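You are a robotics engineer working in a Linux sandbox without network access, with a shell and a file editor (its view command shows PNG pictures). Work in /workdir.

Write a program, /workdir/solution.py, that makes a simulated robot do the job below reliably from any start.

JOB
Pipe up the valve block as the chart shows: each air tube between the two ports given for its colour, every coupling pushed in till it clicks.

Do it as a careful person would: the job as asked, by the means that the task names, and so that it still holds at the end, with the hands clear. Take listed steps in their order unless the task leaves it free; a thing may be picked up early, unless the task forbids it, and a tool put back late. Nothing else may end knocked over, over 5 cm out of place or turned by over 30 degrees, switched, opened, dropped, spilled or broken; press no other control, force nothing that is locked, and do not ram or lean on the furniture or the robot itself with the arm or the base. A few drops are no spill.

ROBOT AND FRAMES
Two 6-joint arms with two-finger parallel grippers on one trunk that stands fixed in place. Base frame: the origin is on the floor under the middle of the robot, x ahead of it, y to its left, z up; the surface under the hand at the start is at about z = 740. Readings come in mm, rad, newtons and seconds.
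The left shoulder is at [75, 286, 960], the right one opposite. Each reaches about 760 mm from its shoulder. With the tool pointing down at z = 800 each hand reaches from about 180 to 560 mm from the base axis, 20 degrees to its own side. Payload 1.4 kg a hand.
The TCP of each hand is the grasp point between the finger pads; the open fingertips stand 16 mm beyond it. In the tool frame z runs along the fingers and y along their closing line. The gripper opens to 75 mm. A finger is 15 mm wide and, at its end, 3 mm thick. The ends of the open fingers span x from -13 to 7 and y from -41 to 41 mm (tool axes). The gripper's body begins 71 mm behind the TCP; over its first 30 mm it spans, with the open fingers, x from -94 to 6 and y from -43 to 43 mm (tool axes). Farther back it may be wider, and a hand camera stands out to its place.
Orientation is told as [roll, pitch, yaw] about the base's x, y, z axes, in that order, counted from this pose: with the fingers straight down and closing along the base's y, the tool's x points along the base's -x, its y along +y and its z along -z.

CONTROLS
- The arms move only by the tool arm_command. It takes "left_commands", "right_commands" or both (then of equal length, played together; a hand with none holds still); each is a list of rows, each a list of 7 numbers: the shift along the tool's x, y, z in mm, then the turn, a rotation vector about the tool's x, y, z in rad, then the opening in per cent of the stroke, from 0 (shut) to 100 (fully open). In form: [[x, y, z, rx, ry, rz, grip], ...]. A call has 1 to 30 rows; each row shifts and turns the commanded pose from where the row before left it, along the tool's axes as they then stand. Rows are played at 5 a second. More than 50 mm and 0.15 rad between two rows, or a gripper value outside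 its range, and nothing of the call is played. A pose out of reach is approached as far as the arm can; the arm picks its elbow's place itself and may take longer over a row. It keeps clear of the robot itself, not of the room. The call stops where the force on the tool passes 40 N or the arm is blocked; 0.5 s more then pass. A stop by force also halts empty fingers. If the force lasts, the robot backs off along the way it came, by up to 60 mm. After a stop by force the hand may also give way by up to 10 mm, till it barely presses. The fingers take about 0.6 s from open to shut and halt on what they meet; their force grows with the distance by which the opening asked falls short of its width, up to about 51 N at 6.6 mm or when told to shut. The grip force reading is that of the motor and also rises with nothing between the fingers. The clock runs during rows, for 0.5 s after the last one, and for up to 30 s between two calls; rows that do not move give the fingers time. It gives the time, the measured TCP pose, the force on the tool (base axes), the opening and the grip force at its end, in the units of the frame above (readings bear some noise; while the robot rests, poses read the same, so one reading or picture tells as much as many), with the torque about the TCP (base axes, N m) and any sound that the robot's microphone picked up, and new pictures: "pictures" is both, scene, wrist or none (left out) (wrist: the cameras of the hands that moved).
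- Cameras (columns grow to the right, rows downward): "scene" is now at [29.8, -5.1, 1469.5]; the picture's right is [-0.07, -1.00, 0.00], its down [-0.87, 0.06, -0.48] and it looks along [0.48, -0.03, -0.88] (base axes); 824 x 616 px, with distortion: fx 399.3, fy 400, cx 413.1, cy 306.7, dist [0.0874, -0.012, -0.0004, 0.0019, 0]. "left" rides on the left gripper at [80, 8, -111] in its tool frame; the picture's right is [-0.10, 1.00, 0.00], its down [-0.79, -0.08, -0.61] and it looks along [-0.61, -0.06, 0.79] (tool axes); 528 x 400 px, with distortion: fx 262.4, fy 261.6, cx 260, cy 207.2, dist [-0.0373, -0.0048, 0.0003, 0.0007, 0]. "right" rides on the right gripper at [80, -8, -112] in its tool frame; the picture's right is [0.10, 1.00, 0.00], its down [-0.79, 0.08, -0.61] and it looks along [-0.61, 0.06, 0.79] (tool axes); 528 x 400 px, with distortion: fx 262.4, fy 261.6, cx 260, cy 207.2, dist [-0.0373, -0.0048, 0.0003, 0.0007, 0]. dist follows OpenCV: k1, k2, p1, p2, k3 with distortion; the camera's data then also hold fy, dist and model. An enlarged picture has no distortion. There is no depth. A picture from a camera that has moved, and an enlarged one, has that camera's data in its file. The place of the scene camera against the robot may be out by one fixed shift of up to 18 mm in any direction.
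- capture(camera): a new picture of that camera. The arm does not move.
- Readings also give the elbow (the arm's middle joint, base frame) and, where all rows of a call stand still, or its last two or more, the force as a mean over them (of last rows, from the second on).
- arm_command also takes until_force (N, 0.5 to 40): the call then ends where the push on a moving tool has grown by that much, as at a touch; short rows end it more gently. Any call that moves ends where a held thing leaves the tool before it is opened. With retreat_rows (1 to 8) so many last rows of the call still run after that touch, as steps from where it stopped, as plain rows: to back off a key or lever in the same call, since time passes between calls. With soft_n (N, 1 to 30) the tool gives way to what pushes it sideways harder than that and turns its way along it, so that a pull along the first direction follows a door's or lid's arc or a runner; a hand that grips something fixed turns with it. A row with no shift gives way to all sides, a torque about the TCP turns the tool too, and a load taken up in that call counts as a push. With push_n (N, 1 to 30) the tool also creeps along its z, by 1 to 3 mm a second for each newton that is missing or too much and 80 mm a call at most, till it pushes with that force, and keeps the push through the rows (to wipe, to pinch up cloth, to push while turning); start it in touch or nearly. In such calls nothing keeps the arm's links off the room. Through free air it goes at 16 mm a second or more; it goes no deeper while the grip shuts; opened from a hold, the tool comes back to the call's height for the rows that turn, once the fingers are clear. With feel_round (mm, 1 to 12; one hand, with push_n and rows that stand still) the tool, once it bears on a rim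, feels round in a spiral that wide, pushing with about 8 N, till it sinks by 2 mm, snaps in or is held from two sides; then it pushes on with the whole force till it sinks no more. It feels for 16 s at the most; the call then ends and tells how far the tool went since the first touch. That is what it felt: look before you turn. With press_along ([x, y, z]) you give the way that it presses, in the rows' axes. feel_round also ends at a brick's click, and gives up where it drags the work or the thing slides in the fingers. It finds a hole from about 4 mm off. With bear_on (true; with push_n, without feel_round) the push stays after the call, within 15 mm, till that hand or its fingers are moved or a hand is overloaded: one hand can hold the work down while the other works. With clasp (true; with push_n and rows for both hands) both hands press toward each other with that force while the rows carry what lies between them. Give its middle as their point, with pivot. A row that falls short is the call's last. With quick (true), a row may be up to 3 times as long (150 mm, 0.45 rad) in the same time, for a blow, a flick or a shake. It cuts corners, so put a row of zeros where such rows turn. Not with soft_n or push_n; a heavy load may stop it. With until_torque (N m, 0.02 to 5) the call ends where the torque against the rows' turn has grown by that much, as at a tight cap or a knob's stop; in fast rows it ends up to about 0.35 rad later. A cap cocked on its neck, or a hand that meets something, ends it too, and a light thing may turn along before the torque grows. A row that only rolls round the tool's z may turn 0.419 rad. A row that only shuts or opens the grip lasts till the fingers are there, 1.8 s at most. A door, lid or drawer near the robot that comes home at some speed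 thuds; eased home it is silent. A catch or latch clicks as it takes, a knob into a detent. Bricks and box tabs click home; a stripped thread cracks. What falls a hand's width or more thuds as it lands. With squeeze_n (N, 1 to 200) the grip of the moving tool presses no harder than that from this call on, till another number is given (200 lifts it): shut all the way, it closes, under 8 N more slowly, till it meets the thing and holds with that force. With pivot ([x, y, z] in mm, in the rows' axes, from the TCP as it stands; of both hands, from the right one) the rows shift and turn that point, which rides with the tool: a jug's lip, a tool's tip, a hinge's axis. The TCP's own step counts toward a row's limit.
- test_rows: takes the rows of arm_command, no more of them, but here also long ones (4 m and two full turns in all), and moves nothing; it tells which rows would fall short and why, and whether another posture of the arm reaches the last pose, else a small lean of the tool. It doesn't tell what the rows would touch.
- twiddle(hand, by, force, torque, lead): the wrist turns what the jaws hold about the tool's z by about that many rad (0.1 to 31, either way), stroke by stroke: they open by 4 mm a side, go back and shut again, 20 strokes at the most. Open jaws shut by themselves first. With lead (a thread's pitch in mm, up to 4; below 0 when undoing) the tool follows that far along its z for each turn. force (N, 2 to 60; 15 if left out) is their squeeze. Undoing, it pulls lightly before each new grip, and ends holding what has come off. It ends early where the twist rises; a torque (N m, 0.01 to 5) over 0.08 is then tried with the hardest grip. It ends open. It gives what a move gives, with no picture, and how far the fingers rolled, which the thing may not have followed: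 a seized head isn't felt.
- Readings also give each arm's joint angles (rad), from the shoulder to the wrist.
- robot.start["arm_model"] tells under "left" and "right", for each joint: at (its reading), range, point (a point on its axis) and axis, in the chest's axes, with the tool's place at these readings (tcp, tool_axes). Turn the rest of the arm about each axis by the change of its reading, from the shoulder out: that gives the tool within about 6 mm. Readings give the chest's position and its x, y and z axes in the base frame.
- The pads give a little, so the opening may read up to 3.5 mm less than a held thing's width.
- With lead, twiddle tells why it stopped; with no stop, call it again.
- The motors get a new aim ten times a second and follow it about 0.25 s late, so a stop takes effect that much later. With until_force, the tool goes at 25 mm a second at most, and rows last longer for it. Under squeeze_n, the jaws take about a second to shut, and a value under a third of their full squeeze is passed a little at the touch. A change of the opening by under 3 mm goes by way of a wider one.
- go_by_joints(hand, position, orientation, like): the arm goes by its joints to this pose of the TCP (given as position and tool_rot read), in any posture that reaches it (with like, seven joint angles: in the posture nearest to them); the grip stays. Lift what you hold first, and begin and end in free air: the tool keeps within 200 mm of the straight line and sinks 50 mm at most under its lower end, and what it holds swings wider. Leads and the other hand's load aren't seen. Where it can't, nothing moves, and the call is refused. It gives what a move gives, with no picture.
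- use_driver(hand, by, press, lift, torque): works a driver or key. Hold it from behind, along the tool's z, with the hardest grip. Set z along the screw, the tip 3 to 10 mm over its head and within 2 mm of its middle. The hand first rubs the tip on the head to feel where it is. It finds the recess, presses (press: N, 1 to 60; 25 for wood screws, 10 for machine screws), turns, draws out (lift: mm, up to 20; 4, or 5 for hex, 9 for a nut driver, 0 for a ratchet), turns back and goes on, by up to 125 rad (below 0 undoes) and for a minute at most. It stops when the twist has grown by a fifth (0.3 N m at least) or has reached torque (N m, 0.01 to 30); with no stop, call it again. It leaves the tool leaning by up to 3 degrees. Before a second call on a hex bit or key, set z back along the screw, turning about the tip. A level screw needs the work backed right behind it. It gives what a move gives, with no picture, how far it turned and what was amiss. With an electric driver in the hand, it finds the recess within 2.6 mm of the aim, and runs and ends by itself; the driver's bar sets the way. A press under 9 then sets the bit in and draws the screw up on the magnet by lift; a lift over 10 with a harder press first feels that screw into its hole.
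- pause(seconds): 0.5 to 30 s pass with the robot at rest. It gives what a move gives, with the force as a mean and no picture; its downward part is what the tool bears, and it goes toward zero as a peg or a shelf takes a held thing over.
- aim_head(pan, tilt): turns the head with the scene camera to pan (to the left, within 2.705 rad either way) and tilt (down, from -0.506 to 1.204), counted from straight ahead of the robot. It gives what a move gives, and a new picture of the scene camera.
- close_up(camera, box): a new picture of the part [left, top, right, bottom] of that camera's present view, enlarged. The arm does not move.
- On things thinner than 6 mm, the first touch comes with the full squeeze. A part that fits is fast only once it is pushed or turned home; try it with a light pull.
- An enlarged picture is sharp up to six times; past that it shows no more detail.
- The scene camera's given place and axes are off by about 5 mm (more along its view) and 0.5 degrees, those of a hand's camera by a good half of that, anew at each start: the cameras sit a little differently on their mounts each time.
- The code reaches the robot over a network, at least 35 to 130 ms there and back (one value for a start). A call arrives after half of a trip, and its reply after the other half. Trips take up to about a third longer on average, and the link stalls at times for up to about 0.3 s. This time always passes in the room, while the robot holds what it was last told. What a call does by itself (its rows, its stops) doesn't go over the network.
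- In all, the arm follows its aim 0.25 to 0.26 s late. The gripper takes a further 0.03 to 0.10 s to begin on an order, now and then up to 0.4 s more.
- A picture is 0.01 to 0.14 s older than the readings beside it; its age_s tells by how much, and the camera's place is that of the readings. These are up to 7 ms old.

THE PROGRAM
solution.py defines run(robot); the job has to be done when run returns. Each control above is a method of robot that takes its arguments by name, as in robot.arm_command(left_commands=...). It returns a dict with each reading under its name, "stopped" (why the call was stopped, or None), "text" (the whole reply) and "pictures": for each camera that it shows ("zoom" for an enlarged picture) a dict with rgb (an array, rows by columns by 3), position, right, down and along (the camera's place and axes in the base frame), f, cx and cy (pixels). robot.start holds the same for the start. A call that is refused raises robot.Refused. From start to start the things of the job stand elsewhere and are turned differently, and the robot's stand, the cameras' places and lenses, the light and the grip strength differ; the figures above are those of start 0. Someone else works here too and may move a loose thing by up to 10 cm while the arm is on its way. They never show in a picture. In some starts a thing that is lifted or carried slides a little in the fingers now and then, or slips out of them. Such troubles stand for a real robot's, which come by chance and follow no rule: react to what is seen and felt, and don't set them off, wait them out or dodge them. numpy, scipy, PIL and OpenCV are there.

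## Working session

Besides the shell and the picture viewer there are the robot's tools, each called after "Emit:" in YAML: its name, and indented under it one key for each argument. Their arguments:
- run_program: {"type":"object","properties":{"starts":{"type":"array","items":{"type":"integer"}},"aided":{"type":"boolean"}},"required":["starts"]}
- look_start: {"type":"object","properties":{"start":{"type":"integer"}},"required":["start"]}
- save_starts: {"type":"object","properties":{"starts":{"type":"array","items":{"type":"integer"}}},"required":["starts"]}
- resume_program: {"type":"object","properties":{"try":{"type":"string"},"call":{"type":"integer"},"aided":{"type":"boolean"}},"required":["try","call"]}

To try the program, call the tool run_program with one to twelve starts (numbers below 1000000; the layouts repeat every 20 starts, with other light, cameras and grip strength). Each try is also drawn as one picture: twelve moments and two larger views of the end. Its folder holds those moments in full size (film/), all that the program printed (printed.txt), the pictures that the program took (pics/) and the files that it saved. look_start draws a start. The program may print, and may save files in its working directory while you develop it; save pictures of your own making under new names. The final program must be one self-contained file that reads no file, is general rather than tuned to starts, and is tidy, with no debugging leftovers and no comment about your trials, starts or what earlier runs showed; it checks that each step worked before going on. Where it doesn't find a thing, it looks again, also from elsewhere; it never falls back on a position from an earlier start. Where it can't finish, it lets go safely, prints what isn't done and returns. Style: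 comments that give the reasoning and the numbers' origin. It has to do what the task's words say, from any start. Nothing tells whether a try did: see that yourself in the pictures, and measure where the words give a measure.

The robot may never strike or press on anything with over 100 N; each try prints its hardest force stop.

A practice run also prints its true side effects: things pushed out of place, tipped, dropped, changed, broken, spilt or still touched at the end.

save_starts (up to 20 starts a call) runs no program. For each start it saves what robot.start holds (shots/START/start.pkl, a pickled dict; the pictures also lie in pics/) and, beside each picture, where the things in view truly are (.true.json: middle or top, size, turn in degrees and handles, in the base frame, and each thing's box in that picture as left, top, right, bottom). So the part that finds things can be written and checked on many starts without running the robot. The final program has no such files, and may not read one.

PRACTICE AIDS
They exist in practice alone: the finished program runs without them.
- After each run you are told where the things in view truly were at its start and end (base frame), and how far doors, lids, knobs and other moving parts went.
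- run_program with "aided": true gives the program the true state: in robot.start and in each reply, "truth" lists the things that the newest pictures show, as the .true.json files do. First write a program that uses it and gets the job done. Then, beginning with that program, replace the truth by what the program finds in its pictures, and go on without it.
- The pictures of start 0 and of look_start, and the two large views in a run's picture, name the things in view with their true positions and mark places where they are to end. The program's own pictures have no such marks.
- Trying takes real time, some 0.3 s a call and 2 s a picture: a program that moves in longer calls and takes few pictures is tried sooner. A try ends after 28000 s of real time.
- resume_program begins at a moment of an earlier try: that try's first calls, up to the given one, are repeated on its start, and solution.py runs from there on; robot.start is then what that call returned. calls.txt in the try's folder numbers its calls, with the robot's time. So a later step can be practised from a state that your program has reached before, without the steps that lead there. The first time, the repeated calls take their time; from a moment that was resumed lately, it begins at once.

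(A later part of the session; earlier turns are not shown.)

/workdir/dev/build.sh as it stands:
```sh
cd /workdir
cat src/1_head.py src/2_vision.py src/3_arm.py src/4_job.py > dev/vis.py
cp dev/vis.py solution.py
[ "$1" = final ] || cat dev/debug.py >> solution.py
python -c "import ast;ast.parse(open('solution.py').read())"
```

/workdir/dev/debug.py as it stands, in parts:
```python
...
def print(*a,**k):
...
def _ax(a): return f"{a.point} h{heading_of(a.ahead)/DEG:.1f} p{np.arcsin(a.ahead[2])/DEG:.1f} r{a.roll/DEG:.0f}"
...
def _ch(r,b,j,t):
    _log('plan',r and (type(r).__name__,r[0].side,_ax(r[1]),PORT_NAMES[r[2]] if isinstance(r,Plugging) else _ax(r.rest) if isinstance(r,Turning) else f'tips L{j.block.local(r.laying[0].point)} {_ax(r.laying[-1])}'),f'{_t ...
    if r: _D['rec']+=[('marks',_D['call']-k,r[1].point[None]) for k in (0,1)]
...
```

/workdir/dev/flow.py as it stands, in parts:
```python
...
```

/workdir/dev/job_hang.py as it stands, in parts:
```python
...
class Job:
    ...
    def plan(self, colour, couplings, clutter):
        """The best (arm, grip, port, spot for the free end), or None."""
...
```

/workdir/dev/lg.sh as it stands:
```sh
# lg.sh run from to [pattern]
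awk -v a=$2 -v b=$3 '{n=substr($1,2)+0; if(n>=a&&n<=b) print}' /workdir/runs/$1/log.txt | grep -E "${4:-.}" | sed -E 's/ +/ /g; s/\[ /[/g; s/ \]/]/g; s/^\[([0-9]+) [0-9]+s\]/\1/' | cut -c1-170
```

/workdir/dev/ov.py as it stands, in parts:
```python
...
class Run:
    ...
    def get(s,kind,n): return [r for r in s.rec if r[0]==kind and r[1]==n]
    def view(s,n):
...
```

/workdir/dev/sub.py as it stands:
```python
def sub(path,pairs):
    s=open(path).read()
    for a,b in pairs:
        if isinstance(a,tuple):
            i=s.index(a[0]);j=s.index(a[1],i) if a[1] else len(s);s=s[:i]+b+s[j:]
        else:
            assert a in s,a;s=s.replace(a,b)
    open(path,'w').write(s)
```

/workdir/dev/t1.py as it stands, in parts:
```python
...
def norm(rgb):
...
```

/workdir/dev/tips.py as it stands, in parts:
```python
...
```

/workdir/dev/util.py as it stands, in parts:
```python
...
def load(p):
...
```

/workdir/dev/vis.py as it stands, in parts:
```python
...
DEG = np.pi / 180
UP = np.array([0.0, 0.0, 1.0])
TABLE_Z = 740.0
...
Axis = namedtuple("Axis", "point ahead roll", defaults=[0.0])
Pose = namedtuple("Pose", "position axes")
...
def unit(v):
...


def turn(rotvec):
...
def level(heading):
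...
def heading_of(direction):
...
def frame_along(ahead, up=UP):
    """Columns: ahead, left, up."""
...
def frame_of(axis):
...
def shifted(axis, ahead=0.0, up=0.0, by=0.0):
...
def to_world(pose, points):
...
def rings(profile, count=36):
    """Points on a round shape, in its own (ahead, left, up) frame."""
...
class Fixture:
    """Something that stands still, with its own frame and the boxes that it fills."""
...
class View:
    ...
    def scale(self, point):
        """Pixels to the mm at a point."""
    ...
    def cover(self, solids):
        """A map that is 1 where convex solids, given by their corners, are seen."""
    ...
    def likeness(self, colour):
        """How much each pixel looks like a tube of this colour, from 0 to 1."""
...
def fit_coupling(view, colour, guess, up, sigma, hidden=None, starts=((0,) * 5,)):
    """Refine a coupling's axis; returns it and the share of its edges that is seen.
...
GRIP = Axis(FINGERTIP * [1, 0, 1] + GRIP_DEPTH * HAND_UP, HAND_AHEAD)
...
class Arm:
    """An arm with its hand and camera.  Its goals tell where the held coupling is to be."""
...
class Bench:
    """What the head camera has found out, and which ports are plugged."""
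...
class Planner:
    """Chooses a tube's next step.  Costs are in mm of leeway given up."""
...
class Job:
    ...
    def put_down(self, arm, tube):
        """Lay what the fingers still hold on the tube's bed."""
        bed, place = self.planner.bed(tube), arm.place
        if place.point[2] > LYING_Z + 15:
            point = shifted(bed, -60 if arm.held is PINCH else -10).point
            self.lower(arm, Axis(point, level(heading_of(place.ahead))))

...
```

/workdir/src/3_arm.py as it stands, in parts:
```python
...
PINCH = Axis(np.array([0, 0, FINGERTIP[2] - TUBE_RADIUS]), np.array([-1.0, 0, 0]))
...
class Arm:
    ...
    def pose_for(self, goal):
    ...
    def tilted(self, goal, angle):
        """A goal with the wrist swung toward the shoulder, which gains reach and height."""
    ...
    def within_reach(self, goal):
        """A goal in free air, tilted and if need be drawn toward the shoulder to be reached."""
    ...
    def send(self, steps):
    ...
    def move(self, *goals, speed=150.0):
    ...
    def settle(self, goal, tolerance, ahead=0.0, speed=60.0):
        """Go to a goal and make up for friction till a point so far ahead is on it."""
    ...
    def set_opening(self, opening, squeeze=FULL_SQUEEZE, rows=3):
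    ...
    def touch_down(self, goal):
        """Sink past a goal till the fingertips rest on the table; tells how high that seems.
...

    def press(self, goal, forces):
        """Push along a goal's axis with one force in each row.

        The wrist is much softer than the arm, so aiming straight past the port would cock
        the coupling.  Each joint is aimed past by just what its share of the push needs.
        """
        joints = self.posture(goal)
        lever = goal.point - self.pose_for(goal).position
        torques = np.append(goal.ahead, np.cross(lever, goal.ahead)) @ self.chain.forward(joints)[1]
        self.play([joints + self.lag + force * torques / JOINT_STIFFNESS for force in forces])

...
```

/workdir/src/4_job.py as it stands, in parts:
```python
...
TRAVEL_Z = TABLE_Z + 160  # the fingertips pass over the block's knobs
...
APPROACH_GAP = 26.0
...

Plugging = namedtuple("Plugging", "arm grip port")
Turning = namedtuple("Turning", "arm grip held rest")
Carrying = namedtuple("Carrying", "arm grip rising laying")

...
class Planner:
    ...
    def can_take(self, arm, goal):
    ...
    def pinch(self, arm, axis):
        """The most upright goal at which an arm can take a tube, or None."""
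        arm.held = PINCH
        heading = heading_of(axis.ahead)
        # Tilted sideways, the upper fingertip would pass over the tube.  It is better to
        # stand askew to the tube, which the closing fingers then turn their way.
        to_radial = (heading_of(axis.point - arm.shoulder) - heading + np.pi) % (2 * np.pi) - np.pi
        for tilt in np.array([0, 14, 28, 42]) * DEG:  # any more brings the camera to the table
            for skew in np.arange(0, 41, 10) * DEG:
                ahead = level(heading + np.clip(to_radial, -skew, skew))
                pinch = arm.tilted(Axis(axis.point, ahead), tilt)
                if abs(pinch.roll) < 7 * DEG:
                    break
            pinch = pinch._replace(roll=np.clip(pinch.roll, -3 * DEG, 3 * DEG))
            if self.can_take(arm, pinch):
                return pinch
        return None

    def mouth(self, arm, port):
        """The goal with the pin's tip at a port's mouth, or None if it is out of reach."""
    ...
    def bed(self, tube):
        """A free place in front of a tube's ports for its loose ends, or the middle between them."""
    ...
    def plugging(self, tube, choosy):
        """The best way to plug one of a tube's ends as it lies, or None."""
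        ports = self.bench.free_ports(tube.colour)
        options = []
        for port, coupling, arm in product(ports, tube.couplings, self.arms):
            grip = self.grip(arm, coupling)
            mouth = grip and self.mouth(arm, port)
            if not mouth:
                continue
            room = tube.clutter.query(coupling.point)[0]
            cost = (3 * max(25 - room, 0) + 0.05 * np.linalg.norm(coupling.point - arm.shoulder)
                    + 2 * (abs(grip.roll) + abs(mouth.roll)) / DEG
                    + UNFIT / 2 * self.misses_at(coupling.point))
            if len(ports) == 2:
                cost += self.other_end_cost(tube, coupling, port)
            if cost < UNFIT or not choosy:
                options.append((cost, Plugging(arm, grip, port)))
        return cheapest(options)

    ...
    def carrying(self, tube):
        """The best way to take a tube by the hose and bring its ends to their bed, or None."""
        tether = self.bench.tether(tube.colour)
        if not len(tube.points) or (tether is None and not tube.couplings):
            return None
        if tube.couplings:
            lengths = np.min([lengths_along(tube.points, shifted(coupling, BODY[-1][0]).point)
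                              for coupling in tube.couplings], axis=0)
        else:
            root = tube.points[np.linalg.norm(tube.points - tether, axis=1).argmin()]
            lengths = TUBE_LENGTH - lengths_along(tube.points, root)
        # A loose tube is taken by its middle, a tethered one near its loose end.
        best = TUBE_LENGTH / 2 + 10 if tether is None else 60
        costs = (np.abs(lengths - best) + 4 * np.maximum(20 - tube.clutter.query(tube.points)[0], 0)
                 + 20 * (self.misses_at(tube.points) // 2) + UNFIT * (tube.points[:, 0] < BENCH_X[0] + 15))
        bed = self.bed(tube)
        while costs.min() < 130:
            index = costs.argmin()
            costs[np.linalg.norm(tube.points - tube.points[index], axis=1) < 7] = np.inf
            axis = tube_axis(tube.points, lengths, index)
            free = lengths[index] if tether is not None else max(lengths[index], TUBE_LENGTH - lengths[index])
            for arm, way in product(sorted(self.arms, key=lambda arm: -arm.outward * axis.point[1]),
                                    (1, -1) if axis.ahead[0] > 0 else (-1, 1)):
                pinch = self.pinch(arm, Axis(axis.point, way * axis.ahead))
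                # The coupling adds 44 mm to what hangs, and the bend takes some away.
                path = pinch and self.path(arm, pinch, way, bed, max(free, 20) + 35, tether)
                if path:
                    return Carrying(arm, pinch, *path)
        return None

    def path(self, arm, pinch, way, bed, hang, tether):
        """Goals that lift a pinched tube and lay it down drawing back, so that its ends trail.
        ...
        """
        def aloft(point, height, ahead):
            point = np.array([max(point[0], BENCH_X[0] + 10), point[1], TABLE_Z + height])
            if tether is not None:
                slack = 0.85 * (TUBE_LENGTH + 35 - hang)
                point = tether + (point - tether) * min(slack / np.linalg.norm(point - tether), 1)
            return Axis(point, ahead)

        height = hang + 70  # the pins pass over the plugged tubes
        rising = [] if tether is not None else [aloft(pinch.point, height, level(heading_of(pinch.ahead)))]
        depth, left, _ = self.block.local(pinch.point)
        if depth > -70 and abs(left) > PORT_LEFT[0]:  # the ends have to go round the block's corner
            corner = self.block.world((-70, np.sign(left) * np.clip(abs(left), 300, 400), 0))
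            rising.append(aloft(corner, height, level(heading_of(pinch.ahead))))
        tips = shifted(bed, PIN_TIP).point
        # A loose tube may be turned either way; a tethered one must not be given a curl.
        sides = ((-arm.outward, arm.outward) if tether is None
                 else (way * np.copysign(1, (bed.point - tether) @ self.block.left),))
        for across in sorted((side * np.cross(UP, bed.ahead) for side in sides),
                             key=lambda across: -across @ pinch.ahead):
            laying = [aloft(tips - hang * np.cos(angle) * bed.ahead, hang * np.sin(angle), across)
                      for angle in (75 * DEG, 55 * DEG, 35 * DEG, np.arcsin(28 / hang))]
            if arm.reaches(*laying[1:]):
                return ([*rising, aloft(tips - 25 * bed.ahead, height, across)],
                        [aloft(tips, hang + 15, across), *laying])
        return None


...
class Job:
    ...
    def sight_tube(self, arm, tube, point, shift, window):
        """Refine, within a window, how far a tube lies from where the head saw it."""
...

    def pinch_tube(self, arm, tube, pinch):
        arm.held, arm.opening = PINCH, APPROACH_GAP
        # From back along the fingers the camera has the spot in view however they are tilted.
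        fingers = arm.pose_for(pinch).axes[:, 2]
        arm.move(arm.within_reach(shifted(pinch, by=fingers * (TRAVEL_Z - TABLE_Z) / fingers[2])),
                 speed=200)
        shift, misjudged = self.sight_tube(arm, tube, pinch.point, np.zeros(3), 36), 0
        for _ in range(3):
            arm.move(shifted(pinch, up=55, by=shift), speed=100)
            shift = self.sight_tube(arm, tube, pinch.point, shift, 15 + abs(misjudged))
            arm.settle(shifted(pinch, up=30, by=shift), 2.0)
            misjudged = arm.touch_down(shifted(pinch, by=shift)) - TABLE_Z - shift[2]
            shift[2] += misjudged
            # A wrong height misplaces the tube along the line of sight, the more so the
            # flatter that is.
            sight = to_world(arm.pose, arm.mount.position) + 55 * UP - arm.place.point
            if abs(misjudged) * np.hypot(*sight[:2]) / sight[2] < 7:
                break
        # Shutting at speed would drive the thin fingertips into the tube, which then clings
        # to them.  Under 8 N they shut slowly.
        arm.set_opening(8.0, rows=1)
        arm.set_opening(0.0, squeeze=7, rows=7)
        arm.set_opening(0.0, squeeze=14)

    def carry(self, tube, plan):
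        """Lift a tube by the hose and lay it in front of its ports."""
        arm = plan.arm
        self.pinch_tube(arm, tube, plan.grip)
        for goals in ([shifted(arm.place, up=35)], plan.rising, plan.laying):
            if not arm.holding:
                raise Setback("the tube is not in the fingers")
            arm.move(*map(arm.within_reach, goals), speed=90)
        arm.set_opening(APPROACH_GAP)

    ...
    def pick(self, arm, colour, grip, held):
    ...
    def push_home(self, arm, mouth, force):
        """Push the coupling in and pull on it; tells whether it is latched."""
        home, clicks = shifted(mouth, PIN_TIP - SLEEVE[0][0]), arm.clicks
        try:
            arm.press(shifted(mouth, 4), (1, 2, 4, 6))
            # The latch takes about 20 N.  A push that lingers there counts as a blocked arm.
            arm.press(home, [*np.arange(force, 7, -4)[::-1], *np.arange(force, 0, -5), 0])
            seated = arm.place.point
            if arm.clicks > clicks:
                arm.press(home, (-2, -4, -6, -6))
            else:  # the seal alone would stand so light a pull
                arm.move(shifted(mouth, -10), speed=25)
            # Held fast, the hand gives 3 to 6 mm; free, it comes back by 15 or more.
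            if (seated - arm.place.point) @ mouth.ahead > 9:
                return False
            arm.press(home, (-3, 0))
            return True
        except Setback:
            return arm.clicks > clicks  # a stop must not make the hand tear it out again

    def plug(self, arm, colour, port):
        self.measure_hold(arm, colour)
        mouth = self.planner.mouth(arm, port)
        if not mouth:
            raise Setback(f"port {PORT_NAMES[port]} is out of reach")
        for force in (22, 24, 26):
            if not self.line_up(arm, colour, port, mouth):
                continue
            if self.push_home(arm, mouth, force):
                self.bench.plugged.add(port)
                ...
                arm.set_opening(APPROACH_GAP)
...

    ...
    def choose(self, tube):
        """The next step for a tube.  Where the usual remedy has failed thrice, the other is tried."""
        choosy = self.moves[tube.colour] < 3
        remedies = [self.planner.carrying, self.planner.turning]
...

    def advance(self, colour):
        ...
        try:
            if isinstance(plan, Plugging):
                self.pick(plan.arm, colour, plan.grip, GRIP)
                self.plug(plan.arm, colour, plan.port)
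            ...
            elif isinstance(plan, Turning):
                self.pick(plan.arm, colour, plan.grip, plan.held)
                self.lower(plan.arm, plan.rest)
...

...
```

```bash
cd /workdir; python dev/flow.py '029*'; python dev/tips.py '029*' | grep MISS;  sh dev/lg.sh 027_start1 428 470 'ports|held|press|HEARD' | cut -c1-110; python dev/ov.py c3 w500 027_start1 418 438 439
```

```text
== 029_start21
green 34 -79°(-64,184) -79°(-113,174) >Cl | 57 -24°(-71,103) -29°(-98,34) >PlC | 93 -37°(-98,34) >Pl4 
yellow 130 93°(-4,-348) 94°(-53,-354) >Cr | 155 23°(-95,-61) 24°(-73,-115) >Pr3 | 189 -39°(-68,-98) >PrD 
blue 227 -82°(-49,296) -83°(0,304) >Cl | 250 -29°(-94,184) -25°(-65,249) >Pl1 | 288 40°(-60,234) >PlB 
orange 323 114°(65,-324) 114°(111,-304) >Cr !337 tube is not in fingers | 342 121°(116,-314) 116°(65,-321) >Cr !355 tube is not in fingers | 360 121°(118,-312) 120°(68,-319) >Cr !374 tube is not in fingers | 379 117°(69,-316) 129°(128,-319) >Cr !393 tube is not in fingers | 398 109°(69,-321) 131°(128,-318) >Cr !416 tube is not in fingers | 421 111°(70,-321) 131°(134,-320) >Cr 
black 444 -74°(185,296) -74°(137,282) >Cl | 467 -33°(-107,227) -46°(-81,258) >Pl2 | 504 57°(-72,231) >PlA 
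red 538 75°(-164,-217) 76°(-116,-229) >Cr | 560 31°(-121,-131) 38°(-99,-187) >Pr5 | 597 -38°(-94,-170) >PrF 
orange 638 24°(-103,-267) 136°(-197,-222) >Pr6 | 672 >Cr | 695 -91°(-97,-310) >PrE 
== 029_start30
green 38 -82°(-35,374) -81°(-84,366) >Cl | 62 -33°(-98,106) -18°(-125,43) >Pl4 | 101 37°(-93,92) >PlC 
yellow 135 111°(-6,-308) 110°(-53,-324) >Cr | 158 27°(-103,-58) 28°(-76,-110) >Pr3 | 193 -33°(-72,-96) >PrD 
blue 229 -115°(-54,239) -116°(-9,219) >Cl | 254 -24°(-85,351) -29°(-122,291) >Pl1 | 288 64°(-89,298) >PlB 
orange 324 90°(70,-309) 91°(120,-309) >Cr | 347 30°(-101,-170) 32°(-74,-208) >Pr6 | 388 -28°(-71,-192) >PrE 
black 424 -119°(89,343) -112°(52,371) >Cl !428 tube is not where it was seen | 432 -118°(89,343) -112°(52,370) >Cl !436 tube is not where it was seen | 440 -119°(89,343) -112°(52,371) >Cl | 464 -43°(-108,270) -158°(-200,279) >Pl2 | 505 171°(-173,243) >Tl | 521 38°(-104,220) >PlA !523 coupling is not where it was seen 
red 527 70°(-105,-312) 71°(-151,-294) >Cr | 549 26°(-76,-287) 26°(-91,-223) >Pr5 | 588 -62°(-74,-250) >PrF 
black 628 37°(-104,221) >PlA !630 coupling is not where it was seen | 634 38°(-104,220) >PlA !636 coupling is not where it was seen | 640 40°(-104,220) >PlA !642 coupling is not where it was seen | 646 37°(-100,223) >PlA !648 coupling is not where it was seen | 652 37°(-104,220) >PlA !710 coupling did not click into port A | 716 36°(-96,226) >PlA 
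679 l A MISS [-0.8 -0.2 0.7] [ 2.5 -1.5 -2. ] [10.2 0.5 4.8] [8.7 0.3 0.6] q3 2.55 [ 4 -9 -8 12 10  7]
698 l A MISS [-0.3 -0.1 -0.4] [ 3.4 -0.6 -0.4] [ 9.3 -1. 5.2] [ 7.9 -1.1 -2.2] q3 2.53 [ 7 -8 -2  7  8  3]
429 held [-1.4 -0.1 1.3] yaw,pitch [0.5 1.6] tip [-1.4 0.2 2.2] [0.85] 12.2
431 ports ['[1.3 -0.5 -2.]1.00', '[2.5 -0.8 -2.6]0.64', '[1.1 -0.9 -1.8]1.00']
435 held [-2.3 -0.2 0.4] yaw,pitch [0.6 -1.7] tip [-2.3 0.1 -0.5] [0.53] 12.2
436 ports ['[1.1 1.9 -0.2]0.57', '[0.4 1.4 0.]0.44', '[0.7 1.1 0.]0.78']
438 held [-2.4 -0.1 0.4] yaw,pitch [1. -6.3] tip [-2.6 0.4 -2.8] [0.57] 12.2
439 ports ['[1.5 -0.5 -0.4]0.88', '[1.5 -0.9 -0.4]0.12', '[0.9 -1.1 -0.4]1.00']
446 press 6 tip [4.1 -1. -0.4] h0.1 p-0.1 r-0 F [-5.4, -0.2, 0.7] 12.2
447 press 22 tip [2.4 -0.5 -2.9] h0.6 p-1.4 r-0 F [-2.6, 0.6, -0.5] 12.2
451 ports ['[0.9 1.4 -0.]1.00', '[1.9 1.3 -0.4]0.74', '[1.2 1.1 -0.1]1.00']
454 held [-3.3 -0.1 1.1] yaw,pitch [1. -4.] tip [-3.4 0.4 -0.9] [0.55] 12.2
455 ports ['[1.5 -1. -0.6]0.99', '[0.4 -1. -1.7]0.03', '[0.4 -1.5 -0.4]1.00']
457 held [-4.1 -0.2 1.5] yaw,pitch [1. -5.] tip [-4.3 0.3 -1.1] [0.55] 12.2
458 ports ['[1.3 0.4 -0.1]1.00', '[1. 0.2 -0.]0.18', '[1.1 -0.1 -0.]1.00']
465 press 6 tip [1.9 -1.3 -1.3] h0.2 p-0.5 r-0 F [-8.8, 0.2, 2.3] 12.2
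466 press 24 tip [0.5 -0.9 -3.7] h0.4 p-1.3 r-0 F [-1.1, -0.6, 0.4] 12.2
468 press -3 tip [0.6 -1.2 -6.5] h0.2 p-2.0 r-1 F [-3.1, -0.5, 0.5] 12.2
```

View /tmp/a.png

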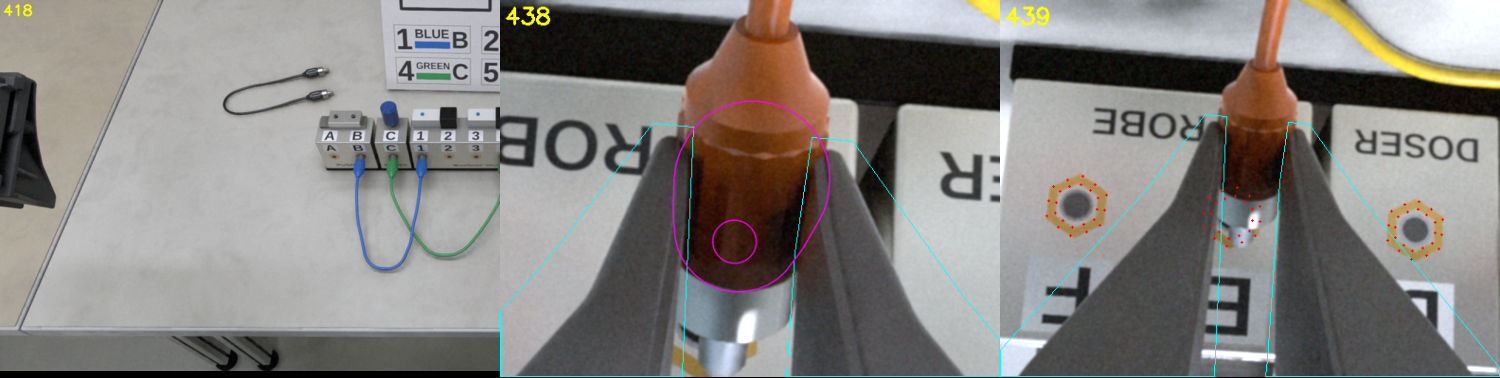

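```bash
cd /workdir && sh dev/lg.sh 029_start21 323 444 'touch|opening 0|shift' | cut -c1-80 | head -24; sh dev/lg.sh 029_start30 652 710 'sight|held|ports' | cut -c1-110; python dev/ov.py c4 w420 029_start30 426 428 523 642 657 663 671 672
```

```text
325 tube shift [0. -4.8 0.] 1.0 283
327 tube shift [-1. 0. 0.] 1.0 200
334 touch -2.0 [1.8 0.3 2.8] 5
336 opening 0.0 0.3 59.6 [629.6 -429.5 745.3] h-6.1 p42.7 r-4
337 opening 0.0 0.3 59.7 [629.6 -429.5 745.3] h-6.1 p42.7 r-4
344 tube shift [0. -7.2 0.] 1.0 290
346 tube shift [0. 2. 0.] 0.99 191
352 touch -1.4 [-0. 0.4 3.4] 5
354 opening 0.0 3.1 8.1 [629.3 -429.2 745.1] h-4.2 p42.5 r-3
355 opening 0.0 0.0 45.1 [630.1 -429.3 745.3] h-4.2 p42.7 r-3
362 tube shift [2.4 -4.8 0.] 1.0 289
364 tube shift [-2. -3. 0.] 1.0 189
371 touch -1.4 [-0.5 0.5 2.8] 5
373 opening 0.0 0.0 47.7 [642.7 -427.9 745.] h-11.4 p42.7 r-0
374 opening 0.0 0.0 47.2 [642.7 -427.9 745.] h-11.4 p42.7 r-0
381 tube shift [0. -7.2 0.] 1.0 258
383 tube shift [-1. 1. 0.] 1.0 190
390 touch -1.1 [0.1 -0.8 2.7] 5
392 opening 0.0 0.0 47.5 [615. -429.5 744.3] h-18.7 p28.5 r3
393 opening 0.0 0.0 47.2 [615. -429.5 744.3] h-18.7 p28.5 r3
400 tube shift [0. -4.8 0.] 1.0 300
402 tube shift [0. 0. 0.] 1.0 174
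413 touch -1.2 [3.1 0.3 3.2] 6
415 opening 0.0 0.0 47.5 [646.9 -425. 745.] h-10.3 p42.9 r-1
654 sight [370.8 273.7 745.1] h31.7 p-4.0 r0 d [2.6 -0.3 -1.8] [0.57, 0.43]
656 sight [373.1 275.1 744.4] h32.4 p-2.4 r0 d [2.8 0. -0.5] [0.71, 0.48]
661 held [-0.6 0.1 0.] yaw,pitch [0.3 -3.8] tip [-0.7 0.3 -2.] [0.51] 12.4
663 ports ['[0.6 -0.5 -0.9]1.00']
668 held [-1.5 -0.1 -2.2] yaw,pitch [0.2 -6.3] tip [-1.7 0. -5.5] [0.74] 12.4
669 ports ['[1.8 -1.2 -0.4]0.28']
671 held [-2. -0.2 -1.7] yaw,pitch [0.3 -5.] tip [-2.1 -0.1 -4.3] [0.71] 12.4
672 ports ['[0.7 -2.4 4.7]0.18']
684 ports ['[0. -0.8 -0.4]1.00']
687 held [-2.6 -0.3 -1.5] yaw,pitch [0.3 -8.] tip [-2.9 -0.2 -5.7] [0.66] 12.4
688 ports ['[0.1 -2.4 5.4]0.33']
690 held [-3.3 -0.2 -1.7] yaw,pitch [0.1 -4.2] tip [-3.4 -0.2 -3.9] [0.6] 12.4
691 ports ['[-2.2 -2.3 9.4]0.25']
703 ports ['[-0.1 2.6 -4.3]1.00']
706 held [-2.1 -0. 0.4] yaw,pitch [-0.5 -6.3] tip [-2.3 -0.3 -2.9] [0.71] 12.4
707 ports ['[-1.2 -2.7 3.6]0.25']
709 held [-2.4 -0. 1.4] yaw,pitch [-0.7 -4.] tip [-2.5 -0.3 -0.7] [0.62] 12.4
710 ports ['[1.3 0.5 0.3]0.15']
```

View /tmp/a.png

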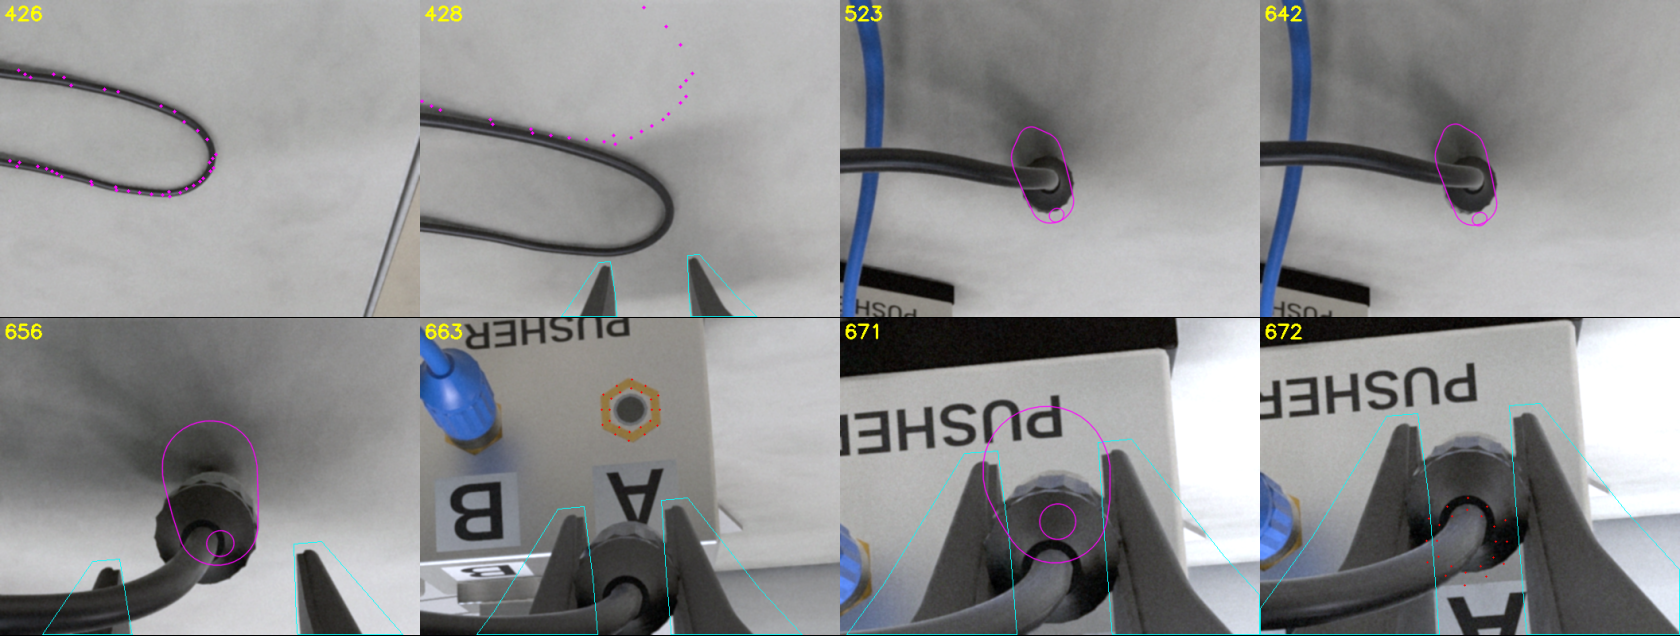

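```bash
cd /workdir && cat > dev/holds.py <<'E'
from ov import *
def wide(v,colour):
    pose=v.pose;up=pose.axes@S.HAND_UP;F=pose.axes@S.frame_along(S.HAND_AHEAD,S.HAND_UP);p=S.to_world(pose,S.GRIP.point);o=[]
    for pitch in (-50,-35,-20,20,35,50):
        g=S.Axis(p,F@S.turn([0,-pitch*S.DEG,0])[:,0])
        a,q=S.fit_coupling(v,colour,g,up,(3,.3,4,8*S.DEG,.7*S.DEG),v.fingers,[(0,0,0,0,0),(0,0,4,0,0)])
        o.append((round(q,2),round(np.arcsin(a.ahead@up)/S.DEG)))
    return o
if __name__=='__main__':
  for name in sys.argv[1:]:
    R=Run(name);Q=[]
    for r in R.rec:
        if r[0]=='coupling' and R.get('hand',r[1]) and R.get('hand',r[1])[0][4]<16:
            v=R.view(r[1]);w=max([x for x in wide(v,r[2]) if abs(x[1])>15]);Q.append((r[6],w[0]))
            if w[0]>r[6]-.05 or r[6]<.6: print(name,r[1],r[2],round(r[6],2),*w)
    print(name,len(Q),np.percentile(Q,[5,25,50,95],axis=0).T)
E
python dev/holds.py 027_start1 029_start21 029_start30 021_start3
```

```text
027_start1 435 orange 0.53 0.61 -31
027_start1 438 orange 0.57 0.69 35
027_start1 454 orange 0.55 0.56 -39
027_start1 457 orange 0.55 0.61 22
027_start1 20 [[0.54 0.79 0.82 0.89]
 [0.48 0.54 0.61 0.77]]
029_start21 488 black 0.7 0.71 -20
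029_start21 522 black 0.7 0.67 -34
029_start21 36 [[0.68 0.76 0.81 0.85]
 [0.46 0.5  0.56 0.71]]
029_start30 205 yellow 0.74 0.77 -18
029_start30 210 yellow 0.82 0.78 -17
029_start30 399 orange 0.75 0.71 -18
029_start30 486 black 0.82 0.85 -21
029_start30 603 red 0.81 0.8 32
029_start30 661 black 0.51 0.81 -21
029_start30 668 black 0.74 0.77 17
029_start30 671 black 0.71 0.79 20
029_start30 687 black 0.66 1.0 36
029_start30 690 black 0.6 0.77 -17
029_start30 706 black 0.71 0.94 28
029_start30 709 black 0.62 0.81 18
029_start30 43 [[0.62 0.79 0.81 0.92]
 [0.53 0.69 0.74 0.85]]
021_start3 491 black 0.85 0.81 -20
021_start3 494 black 0.84 0.83 -20
021_start3 524 black 0.76 0.75 -19
021_start3 527 black 0.82 0.87 -20
021_start3 30 [[0.77 0.81 0.83 0.89]
 [0.56 0.64 0.68 0.84]]
```

```bash
cd /workdir && cat > dev/holds.py <<'E'
from ov import *
def overlap(v,like,a):
    m=v.cover([a.point+S.rings(S.BODY)@S.frame_of(a).T])
    return (m*(1-v.fingers)*(2*like-1)).sum()/v.scale(a.point)**2
def wide(v,colour,like):
    pose=v.pose;up=pose.axes@S.HAND_UP;F=pose.axes@S.frame_along(S.HAND_AHEAD,S.HAND_UP);p=S.to_world(pose,S.GRIP.point);o=[]
    for pitch in (-45,-25,20,35,50):
        g=S.Axis(p,F@S.turn([0,-pitch*S.DEG,0])[:,0])
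        for st in [(0,0,0,0,0),(0,0,4,0,0)]:
            a,q=S.fit_coupling(v,colour,g,up,(3,.3,4,8*S.DEG,.7*S.DEG),v.fingers,[st])
            o.append((round(q,2),round(overlap(v,like,a)),round(np.arcsin(a.ahead@up)/S.DEG)))
    return o
if __name__=='__main__':
  for name in sys.argv[1:]:
    R=Run(name);Q=[]
    for r in R.rec:
        if r[0]=='coupling' and R.get('hand',r[1]) and R.get('hand',r[1])[0][4]<16:
            v=R.view(r[1]);like=v.likeness(r[2]);w=max([x for x in wide(v,r[2],like) if abs(x[2])>15],key=lambda x:x[0]+x[1]/100);o=overlap(v,like,S.Axis(*r[5]));d=w[0]+w[1]/100-r[6]-o/100;Q.append((o,d))
            if d>-.05: print(name,r[1],r[2],round(r[6],2),round(o),'|',*w,round(d,2))
    print(name,len(Q),np.percentile(Q,[5,25,50,95],axis=0).T.ravel())
E
python dev/holds.py 027_start1 029_start21 029_start30 021_start3
```

```text
027_start1 429 orange 0.85 58 | 0.64 103 -22 0.24
027_start1 435 orange 0.53 90 | 0.44 109 -50 0.1
027_start1 438 orange 0.57 86 | 0.55 106 17 0.18
027_start1 454 orange 0.55 88 | 0.59 110 -51 0.26
027_start1 457 orange 0.55 112 | 0.61 173 22 0.68
027_start1 20 [ 57.91  80.15  91.48 135.67  -0.75  -0.53  -0.27   0.28]
029_start21 67 green 0.82 83 | 0.64 120 -19 0.19
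029_start21 74 green 0.82 90 | 0.57 124 -21 0.09
029_start21 77 green 0.82 91 | 0.62 125 -21 0.14
029_start21 519 black 0.68 119 | 0.51 144 26 0.08
029_start21 522 black 0.7 138 | 0.46 160 -42 -0.02
029_start21 711 orange 0.82 80 | 0.66 117 -20 0.2
029_start21 36 [ 54.77  80.15  90.29 139.02  -0.64  -0.48  -0.43   0.15]
029_start30 111 green 0.81 68 | 0.77 70 -37 -0.02
029_start30 299 blue 0.88 91 | 0.74 106 -19 0.01
029_start30 304 blue 0.85 115 | 0.71 135 -21 0.06
029_start30 399 orange 0.75 81 | 0.7 119 -18 0.33
029_start30 405 orange 0.83 84 | 0.65 118 -19 0.16
029_start30 408 orange 0.85 87 | 0.65 120 -19 0.13
029_start30 661 black 0.51 5 | 0.81 113 -22 1.38
029_start30 668 black 0.74 -31 | 0.83 76 -23 1.16
029_start30 671 black 0.71 -26 | 0.85 68 -22 1.09
029_start30 687 black 0.66 -25 | 0.84 66 -22 1.09
029_start30 690 black 0.6 -59 | 0.78 67 -20 1.44
029_start30 706 black 0.71 4 | 0.85 66 -22 0.76
029_start30 709 black 0.62 15 | 0.65 60 -23 0.48
029_start30 43 [-26.12  75.99  86.91 133.7   -0.75  -0.35  -0.2    1.15]
021_start3 73 green 0.85 87 | 0.72 122 -20 0.22
021_start3 296 blue 0.82 116 | 0.61 133 -21 -0.04
021_start3 484 black 0.79 81 | 0.62 105 -21 0.07
021_start3 524 black 0.76 138 | 0.56 160 -47 0.01
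021_start3 684 yellow 0.79 -41 | 0.64 -4 -21 0.22
021_start3 690 yellow 0.87 84 | 0.67 110 -22 0.06
021_start3 695 yellow 0.88 82 | 0.65 108 -24 0.02
021_start3 30 [ 38.57  81.32  88.5  144.99  -0.64  -0.48  -0.24   0.15]
```

```bash
cd /workdir && cat > /tmp/e.py <<'E'
import sys;sys.path.insert(0,'dev')
from sub import sub
sub('src/3_arm.py',[
("    def press(self",'''    def bear_down(self, depth):
        aim = Pose(self.aim.position - depth * UP, self.aim.axes)
        self.aim, step = aim, -depth * UP @ aim.axes
        self.send([np.append(step, np.zeros(3))])

    def press(self'''),
])
sub('src/4_job.py',[
("np.array([0, 14, 28, 42]) * DEG:  # any more","np.arange(0, 43, 7) * DEG:  # any more"),
("            if self.can_take(arm, pinch):\n                return pinch",'''            if self.can_take(arm, pinch):
                # The hand keeps its tilt, so that the tube's two ends hang down equally far.
                arm.held = Axis(PINCH.point, level(heading_of(pinch.ahead)) @ arm.pose_for(pinch).axes)
                return Axis(pinch.point, level(heading_of(pinch.ahead)))'''),
("            pinch = pinch._replace(roll=np.clip(pinch.roll, -3 * DEG, 3 * DEG))\n","            pinch = pinch._replace(roll=0.0)\n"),
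('"arm grip rising laying"','"arm grip held rising laying"'),
('"arm grip port"','"arm grip held port"'),
("Plugging(arm, grip, port)","Plugging(arm, grip, GRIP, port)"),
("Carrying(arm, pinch, *path)","Carrying(arm, pinch, arm.held, *path)"),
("aloft(tips - 25 * bed.ahead, height, across)","aloft(tips + 10 * bed.ahead, height, across)"),
("height = hang + 70 ","height = hang + 80 "),
(("    def pinch_tube(","    def carry("),'''    def pinch_tube(self, tube, plan):
        arm, pinch = plan.arm, plan.grip
        arm.held, arm.opening = plan.held, APPROACH_GAP
        # From back along the fingers the camera has the spot in view however they are tilted.
        fingers = arm.pose_for(pinch).axes[:, 2]
        arm.move(arm.within_reach(shifted(pinch, by=fingers * (TRAVEL_Z - TABLE_Z) / fingers[2])),
                 speed=200)
        shift = np.zeros(3)
        for window in (36, 18):
            shift = self.sight_tube(arm, tube, pinch.point, shift, window)
            sight = pinch.point + shift - to_world(arm.pose, arm.mount.position)
            arm.settle(shifted(pinch, up=35, by=shift), 2.0, speed=100)
            # What the height was misjudged by has misplaced the tube along the line of sight.
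            misjudged = arm.touch_down(shifted(pinch, by=shift)) - TABLE_Z - shift[2]
            shift += misjudged * sight / sight[2]
            if window == 36:
                arm.move(shifted(arm.place, up=20), shifted(pinch, up=55, by=shift), speed=100)
        arm.set_opening(8.0, rows=1)
        arm.bear_down(6)  # if the hand is a little rolled, only one of the open tips was down
        # Shutting at speed would drive the thin fingertips into the tube, which then clings
        # to them.  Under 8 N they shut slowly.
        arm.set_opening(0.0, squeeze=7, rows=7)
        arm.set_opening(0.0, squeeze=12)

'''),
("self.pinch_tube(arm, tube, plan.grip)","self.pinch_tube(tube, plan)"),
("self.pick(plan.arm, colour, plan.grip, GRIP)","self.pick(plan.arm, colour, plan.grip, plan.held)"),
("arm.move(shifted(mouth, -10), speed=25)","arm.move(shifted(mouth._replace(point=seated), -20), speed=25)"),
("for force in (22, 24, 26):","for force in (22, 25):"),
("choosy = self.moves[tube.colour] < 3","choosy = self.moves[tube.colour] < 4"),
])
sub('dev/debug.py',[("PORT_NAMES[r[2]]","PORT_NAMES[r.port]"),("_ax(r[1]),","_ax(r[1])+f' t{np.arcsin(r.held.ahead[2])/DEG:.0f}',")])
E
python /tmp/e.py && sh dev/build.sh; sed -n '/def pinch(self/,/def mouth/p' src/4_job.py
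```

```text
    def pinch(self, arm, axis):
        """The most upright goal at which an arm can take a tube, or None."""
        arm.held = PINCH
        heading = heading_of(axis.ahead)
        # Tilted sideways, the upper fingertip would pass over the tube.  It is better to
        # stand askew to the tube, which the closing fingers then turn their way.
        to_radial = (heading_of(axis.point - arm.shoulder) - heading + np.pi) % (2 * np.pi) - np.pi
        for tilt in np.arange(0, 43, 7) * DEG:  # any more brings the camera to the table
            for skew in np.arange(0, 41, 10) * DEG:
                ahead = level(heading + np.clip(to_radial, -skew, skew))
                pinch = arm.tilted(Axis(axis.point, ahead), tilt)
                if abs(pinch.roll) < 7 * DEG:
                    break
            pinch = pinch._replace(roll=0.0)
            if self.can_take(arm, pinch):
                # The hand keeps its tilt, so that the tube's two ends hang down equally far.
                arm.held = Axis(PINCH.point, level(heading_of(pinch.ahead)) @ arm.pose_for(pinch).axes)
                return Axis(pinch.point, level(heading_of(pinch.ahead)))
        return None

    def mouth(self, arm, port):
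```

```bash
cd /workdir && sed -i 's/-60 if arm.held is PINCH else -10/-60 if arm.gap < HELD_GAP[0] else -10/' src/4_job.py && sh dev/build.sh && cat > /tmp/t.py <<'E'
import sys;sys.path.insert(0,'dev')
from util import *
import vis as S
class R: pass
r=R();r.start=pickle.load(open(f'shots/1/start.pkl','rb'))
arm=S.Arm(r,'left');b=S.Bench(r)
for bx in (475,545):
  for y in (100,200,300):
    b.block=S.Fixture([bx,0,781],0,());P=S.Planner(b,[arm]);o=[]
    for t in (0,21,42):
        arm.held=S.Axis(S.PINCH.point,S.level(0)@(S.turn([0,-t*S.DEG,0])@S.TOOL_DOWN))
        p=P.path(arm,S.Axis(np.array([540+3*t,430,742.]),S.level(.2)),1,S.Axis(np.array([bx-85,y,747.]),S.level(-25*S.DEG)),185,None)
        o.append(p and [(round(S.heading_of(g.ahead)/S.DEG),round(np.arcsin(g.ahead[2])/S.DEG),round(g.roll/S.DEG),round(np.linalg.norm(g.point-h.point))) for h in p[0]+p[1][:1] for g in [arm.within_reach(h)]][-2:])
    print(bx,y,o)
E
python /tmp/t.py
```

```text
475 100 [[(65, -1, -14, 0), (65, 0, 0, 0)], [(65, -1, -14, 0), (65, -1, -14, 0)], [(-115, 1, 14, 0), (-115, 1, 14, 0)]]
475 200 [[(65, 2, -14, 0), (65, 0, 0, 0)], [(65, 2, -14, 0), (65, 0, 0, 0)], [(65, 2, -14, 0), (65, 0, 0, 0)]]
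475 300 [[(66, 5, -13, 0), (65, 0, 0, 0)], [(65, 0, 0, 0), (65, 0, 0, 0)], None]
545 100 [[(65, -1, -28, 0), (65, 0, -14, 0)], [(65, -1, -28, 0), (65, 0, -14, 0)], [(-115, 1, 28, 0), (-115, 0, 14, 0)]]
545 200 [[(65, 2, -14, 0), (65, 2, -14, 0)], [(65, 2, -14, 0), (65, 0, 0, 0)], [(65, 2, -14, 0), (65, 0, 0, 0)]]
545 300 [[(66, 5, -13, 0), (66, 5, -13, 0)], [(66, 5, -13, 0), (65, 0, 0, 0)], [(65, 0, 0, 0), (65, 0, 0, 0)]]
```

```bash
cd /workdir && cat > /tmp/e.py <<'E'
import sys;sys.path.insert(0,'dev')
from sub import sub
sub('src/4_job.py',[
(("        for across in sorted(","            laying = "),'''        ways = sorted((side * np.cross(UP, bed.ahead) for side in sides),
                      key=lambda across: -across @ pinch.ahead)
        for across, dip in product(ways, (0, 0.2, 0.4)):  # a dip rights a tilted hand somewhat
            across = unit(across - dip * UP)
''')])
E
python /tmp/e.py && sh dev/build.sh; python /tmp/t.py | cut -d']' -f3
```

```text
, [(59, -22, -15, 0), (59, -23, -15, 0)
, [(65, 2, -14, 0), (65, 0, 0, 0)
, [(65, -11, 0, 0), (65, -11, 0, 0)
, [(59, -11, -29, 0), (62, -11, -14, 0)
, [(65, 2, -14, 0), (65, 0, 0, 0)
, [(65, 0, 0, 0), (65, 0, 0, 0)
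```

Emit:
run_program:
  starts: [21,30,3]

```text
start 21: the program ran to its end; ended at 777 s after 665 calls; force stops 0; side effects: none; picture: runs/030_start21/film.png
truly, at the start (base frame, mm): blue air tube middle [449.0, 384.0, 743.0]; blue coupling middle [438.0, 290.0, 747.0], turned -172.0 degrees; blue coupling middle [487.0, 298.0, 747.0], turned -172.0 degrees; black air tube middle [624.0, 369.0, 743.0]; yellow air tube middle [461.0, -430.0, 743.0]; yellow coupling middle [431.0, -340.0, 747.0], turned 3.0 degrees; yellow coupling middle [481.0, -338.0, 747.0], turned 3.0 degrees; green air tube middle [381.0, 263.0, 743.0]; green coupling middle [374.0, 169.0, 747.0], turned -169.0 degrees; green coupling middle [423.0, 179.0, 747.0], turned -169.0 degrees; red air tube middle [324.0, -298.0, 743.0]; red coupling middle [323.0, -204.0, 747.0], turned -14.0 degrees; red coupling middle [372.0, -217.0, 747.0], turned -14.0 degrees; orange air tube middle [605.0, -384.0, 743.0]; orange coupling middle [545.0, -311.0, 747.0], turned 24.0 degrees; orange coupling middle [591.0, -291.0, 747.0], turned 24.0 degrees
truly, at the end (base frame, mm): blue air tube middle [384.0, 143.0, 767.0]; blue coupling middle [473.0, 99.0, 782.0], turned -90.0 degrees; blue coupling middle [473.0, 186.0, 782.0], turned -91.0 degrees; black air tube middle [393.0, 141.0, 767.0]; black coupling middle [473.0, 61.0, 782.0], turned -90.0 degrees; black coupling middle [473.0, 224.0, 782.0], turned -91.0 degrees; yellow air tube middle [391.0, -53.0, 767.0]; yellow coupling middle [473.0, 23.0, 782.0], turned -89.0 degrees; yellow coupling middle [473.0, -132.0, 782.0], turned -90.0 degrees; green air tube middle [392.0, 63.0, 765.0]; green coupling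 middle [473.0, -15.0, 781.0], turned -91.0 degrees; green coupling middle [473.0, 140.0, 782.0], turned -90.0 degrees; red air tube middle [393.0, -134.0, 767.0]; red coupling middle [473.0, -53.0, 782.0], turned -90.0 degrees; red coupling middle [473.0, -216.0, 782.0], turned -89.0 degrees; orange air tube middle [384.0, -134.0, 768.0]
plugged 12 cpu 47

start 30: the program ran to its end; ended at 859 s after 737 calls; force stops 0; side effects: none; picture: runs/030_start30/film.png
truly, at the start (base frame, mm): blue air tube middle [479.0, 356.0, 744.0]; blue coupling middle [426.0, 282.0, 747.0], turned 156.0 degrees; blue coupling middle [471.0, 261.0, 747.0], turned 156.0 degrees; black air tube middle [591.0, 481.0, 743.0]; yellow air tube middle [481.0, -337.0, 743.0]; yellow coupling middle [428.0, -259.0, 747.0], turned 19.0 degrees; yellow coupling middle [476.0, -243.0, 747.0], turned 19.0 degrees; green air tube middle [414.0, 502.0, 743.0]; green coupling middle [403.0, 408.0, 747.0], turned -171.0 degrees; green coupling middle [452.0, 416.0, 747.0], turned -171.0 degrees; red air tube middle [327.0, -325.0, 743.0]; red coupling middle [337.0, -232.0, 747.0], turned -21.0 degrees; red coupling middle [383.0, -250.0, 747.0], turned -21.0 degrees; orange air tube middle [582.0, -338.0, 743.0]; orange coupling middle [556.0, -248.0, 747.0], turned 0.0 degrees; orange coupling middle [607.0, -247.0, 747.0], turned 0.0 degrees
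truly, at the end (base frame, mm): blue air tube middle [387.0, 183.0, 767.0]; blue coupling middle [472.0, 149.0, 781.0], turned -90.0 degrees; blue coupling middle [473.0, 236.0, 782.0], turned -90.0 degrees; black air tube middle [391.0, 192.0, 771.0]; black coupling middle [472.0, 111.0, 781.0], turned -91.0 degrees; black coupling middle [473.0, 274.0, 782.0], turned -90.0 degrees; yellow air tube middle [391.0, -4.0, 765.0]; yellow coupling middle [473.0, 73.0, 782.0], turned -90.0 degrees; yellow coupling middle [473.0, -82.0, 782.0], turned -90.0 degrees; green air tube middle [392.0, 112.0, 765.0]; green coupling middle [473.0, 35.0, 782.0], turned -91.0 degrees; green coupling middle [473.0, 190.0, 782.0], turned -90.0 degrees; red air tube middle [393.0, -84.0, 766.0]; red coupling middle [473.0, -3.0, 782.0], turned -89.0 degrees; red coupling middle [473.0, -166.0, 782.0], turned -90.0 degrees; orange air tube middle [385.0, -84.0, 765.0]
black: the tube is not in the fingers
black: the coupling did not click into port 2
black: out of the left arm's reach
plugged 12 cpu 47

start 3: the program ran to its end; ended at 1100 s after 925 calls; force stops 0; side effects: none; picture: runs/030_start3/film.png
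truly, at the start (base frame, mm): blue air tube middle [402.0, 244.0, 743.0]; blue coupling middle [328.0, 186.0, 747.0], turned 143.0 degrees; blue coupling middle [368.0, 156.0, 747.0], turned 143.0 degrees; black air tube middle [569.0, 298.0, 743.0]; black coupling middle [518.0, 219.0, 747.0], turned 163.0 degrees; black coupling middle [566.0, 204.0, 747.0], turned 163.0 degrees; yellow air tube middle [404.0, -338.0, 743.0]; yellow coupling middle [375.0, -247.0, 747.0], turned -32.0 degrees; yellow coupling middle [418.0, -273.0, 747.0], turned -32.0 degrees; green air tube middle [370.0, 339.0, 743.0]; green coupling middle [295.0, 283.0, 747.0], turned 142.0 degrees; green coupling middle [335.0, 253.0, 747.0], turned 142.0 degrees; red air tube middle [379.0, -463.0, 743.0]; red coupling middle [345.0, -375.0, 747.0], turned 6.0 degrees; red coupling middle [394.0, -370.0, 747.0], turned 7.0 degrees; orange air tube middle [653.0, -343.0, 743.0]
truly, at the end (base frame, mm): blue air tube middle [384.0, 93.0, 774.0]; blue coupling middle [473.0, 136.0, 782.0], turned 90.0 degrees; blue coupling middle [473.0, 49.0, 782.0], turned 90.0 degrees; black air tube middle [392.0, 92.0, 770.0]; black coupling middle [473.0, 11.0, 782.0], turned -90.0 degrees; black coupling middle [473.0, 174.0, 782.0], turned -90.0 degrees; yellow air tube middle [284.0, -95.0, 716.0]; yellow coupling middle [416.0, -81.0, 754.0], turned 163.0 degrees; yellow coupling middle [235.0, -97.0, 598.0], turned 165.0 degrees; green air tube middle [391.0, 17.0, 769.0]; green coupling middle [473.0, 90.0, 782.0], turned 90.0 degrees; green coupling middle [473.0, -65.0, 782.0], turned 90.0 degrees; red air tube middle [404.0, -157.0, 770.0]; red coupling middle [473.0, -103.0, 782.0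], turned -91.0 degrees; red coupling middle [472.0, -265.0, 782.0], turned -94.0 degrees; orange air tube middle [395.0, -148.0, 776.0]
yellow: the right arm stopped: stopped in row 1 (right hand): the held thing left the tool; the commanded pose is now the measured one
yellow: the coupling did not click into port 3
yellow: the coupling did not click into port 3
yellow: the right arm stopped: stopped in row 1 (right hand): the arm was blocked; the commanded pose is now the measured one
yellow: something is in the right hand's way
yellow: something is in the right hand's way
yellow: something is in the right hand's way
yellow: something is in the right hand's way
yellow: something is in the right hand's way
plugged 10 cpu 57
```

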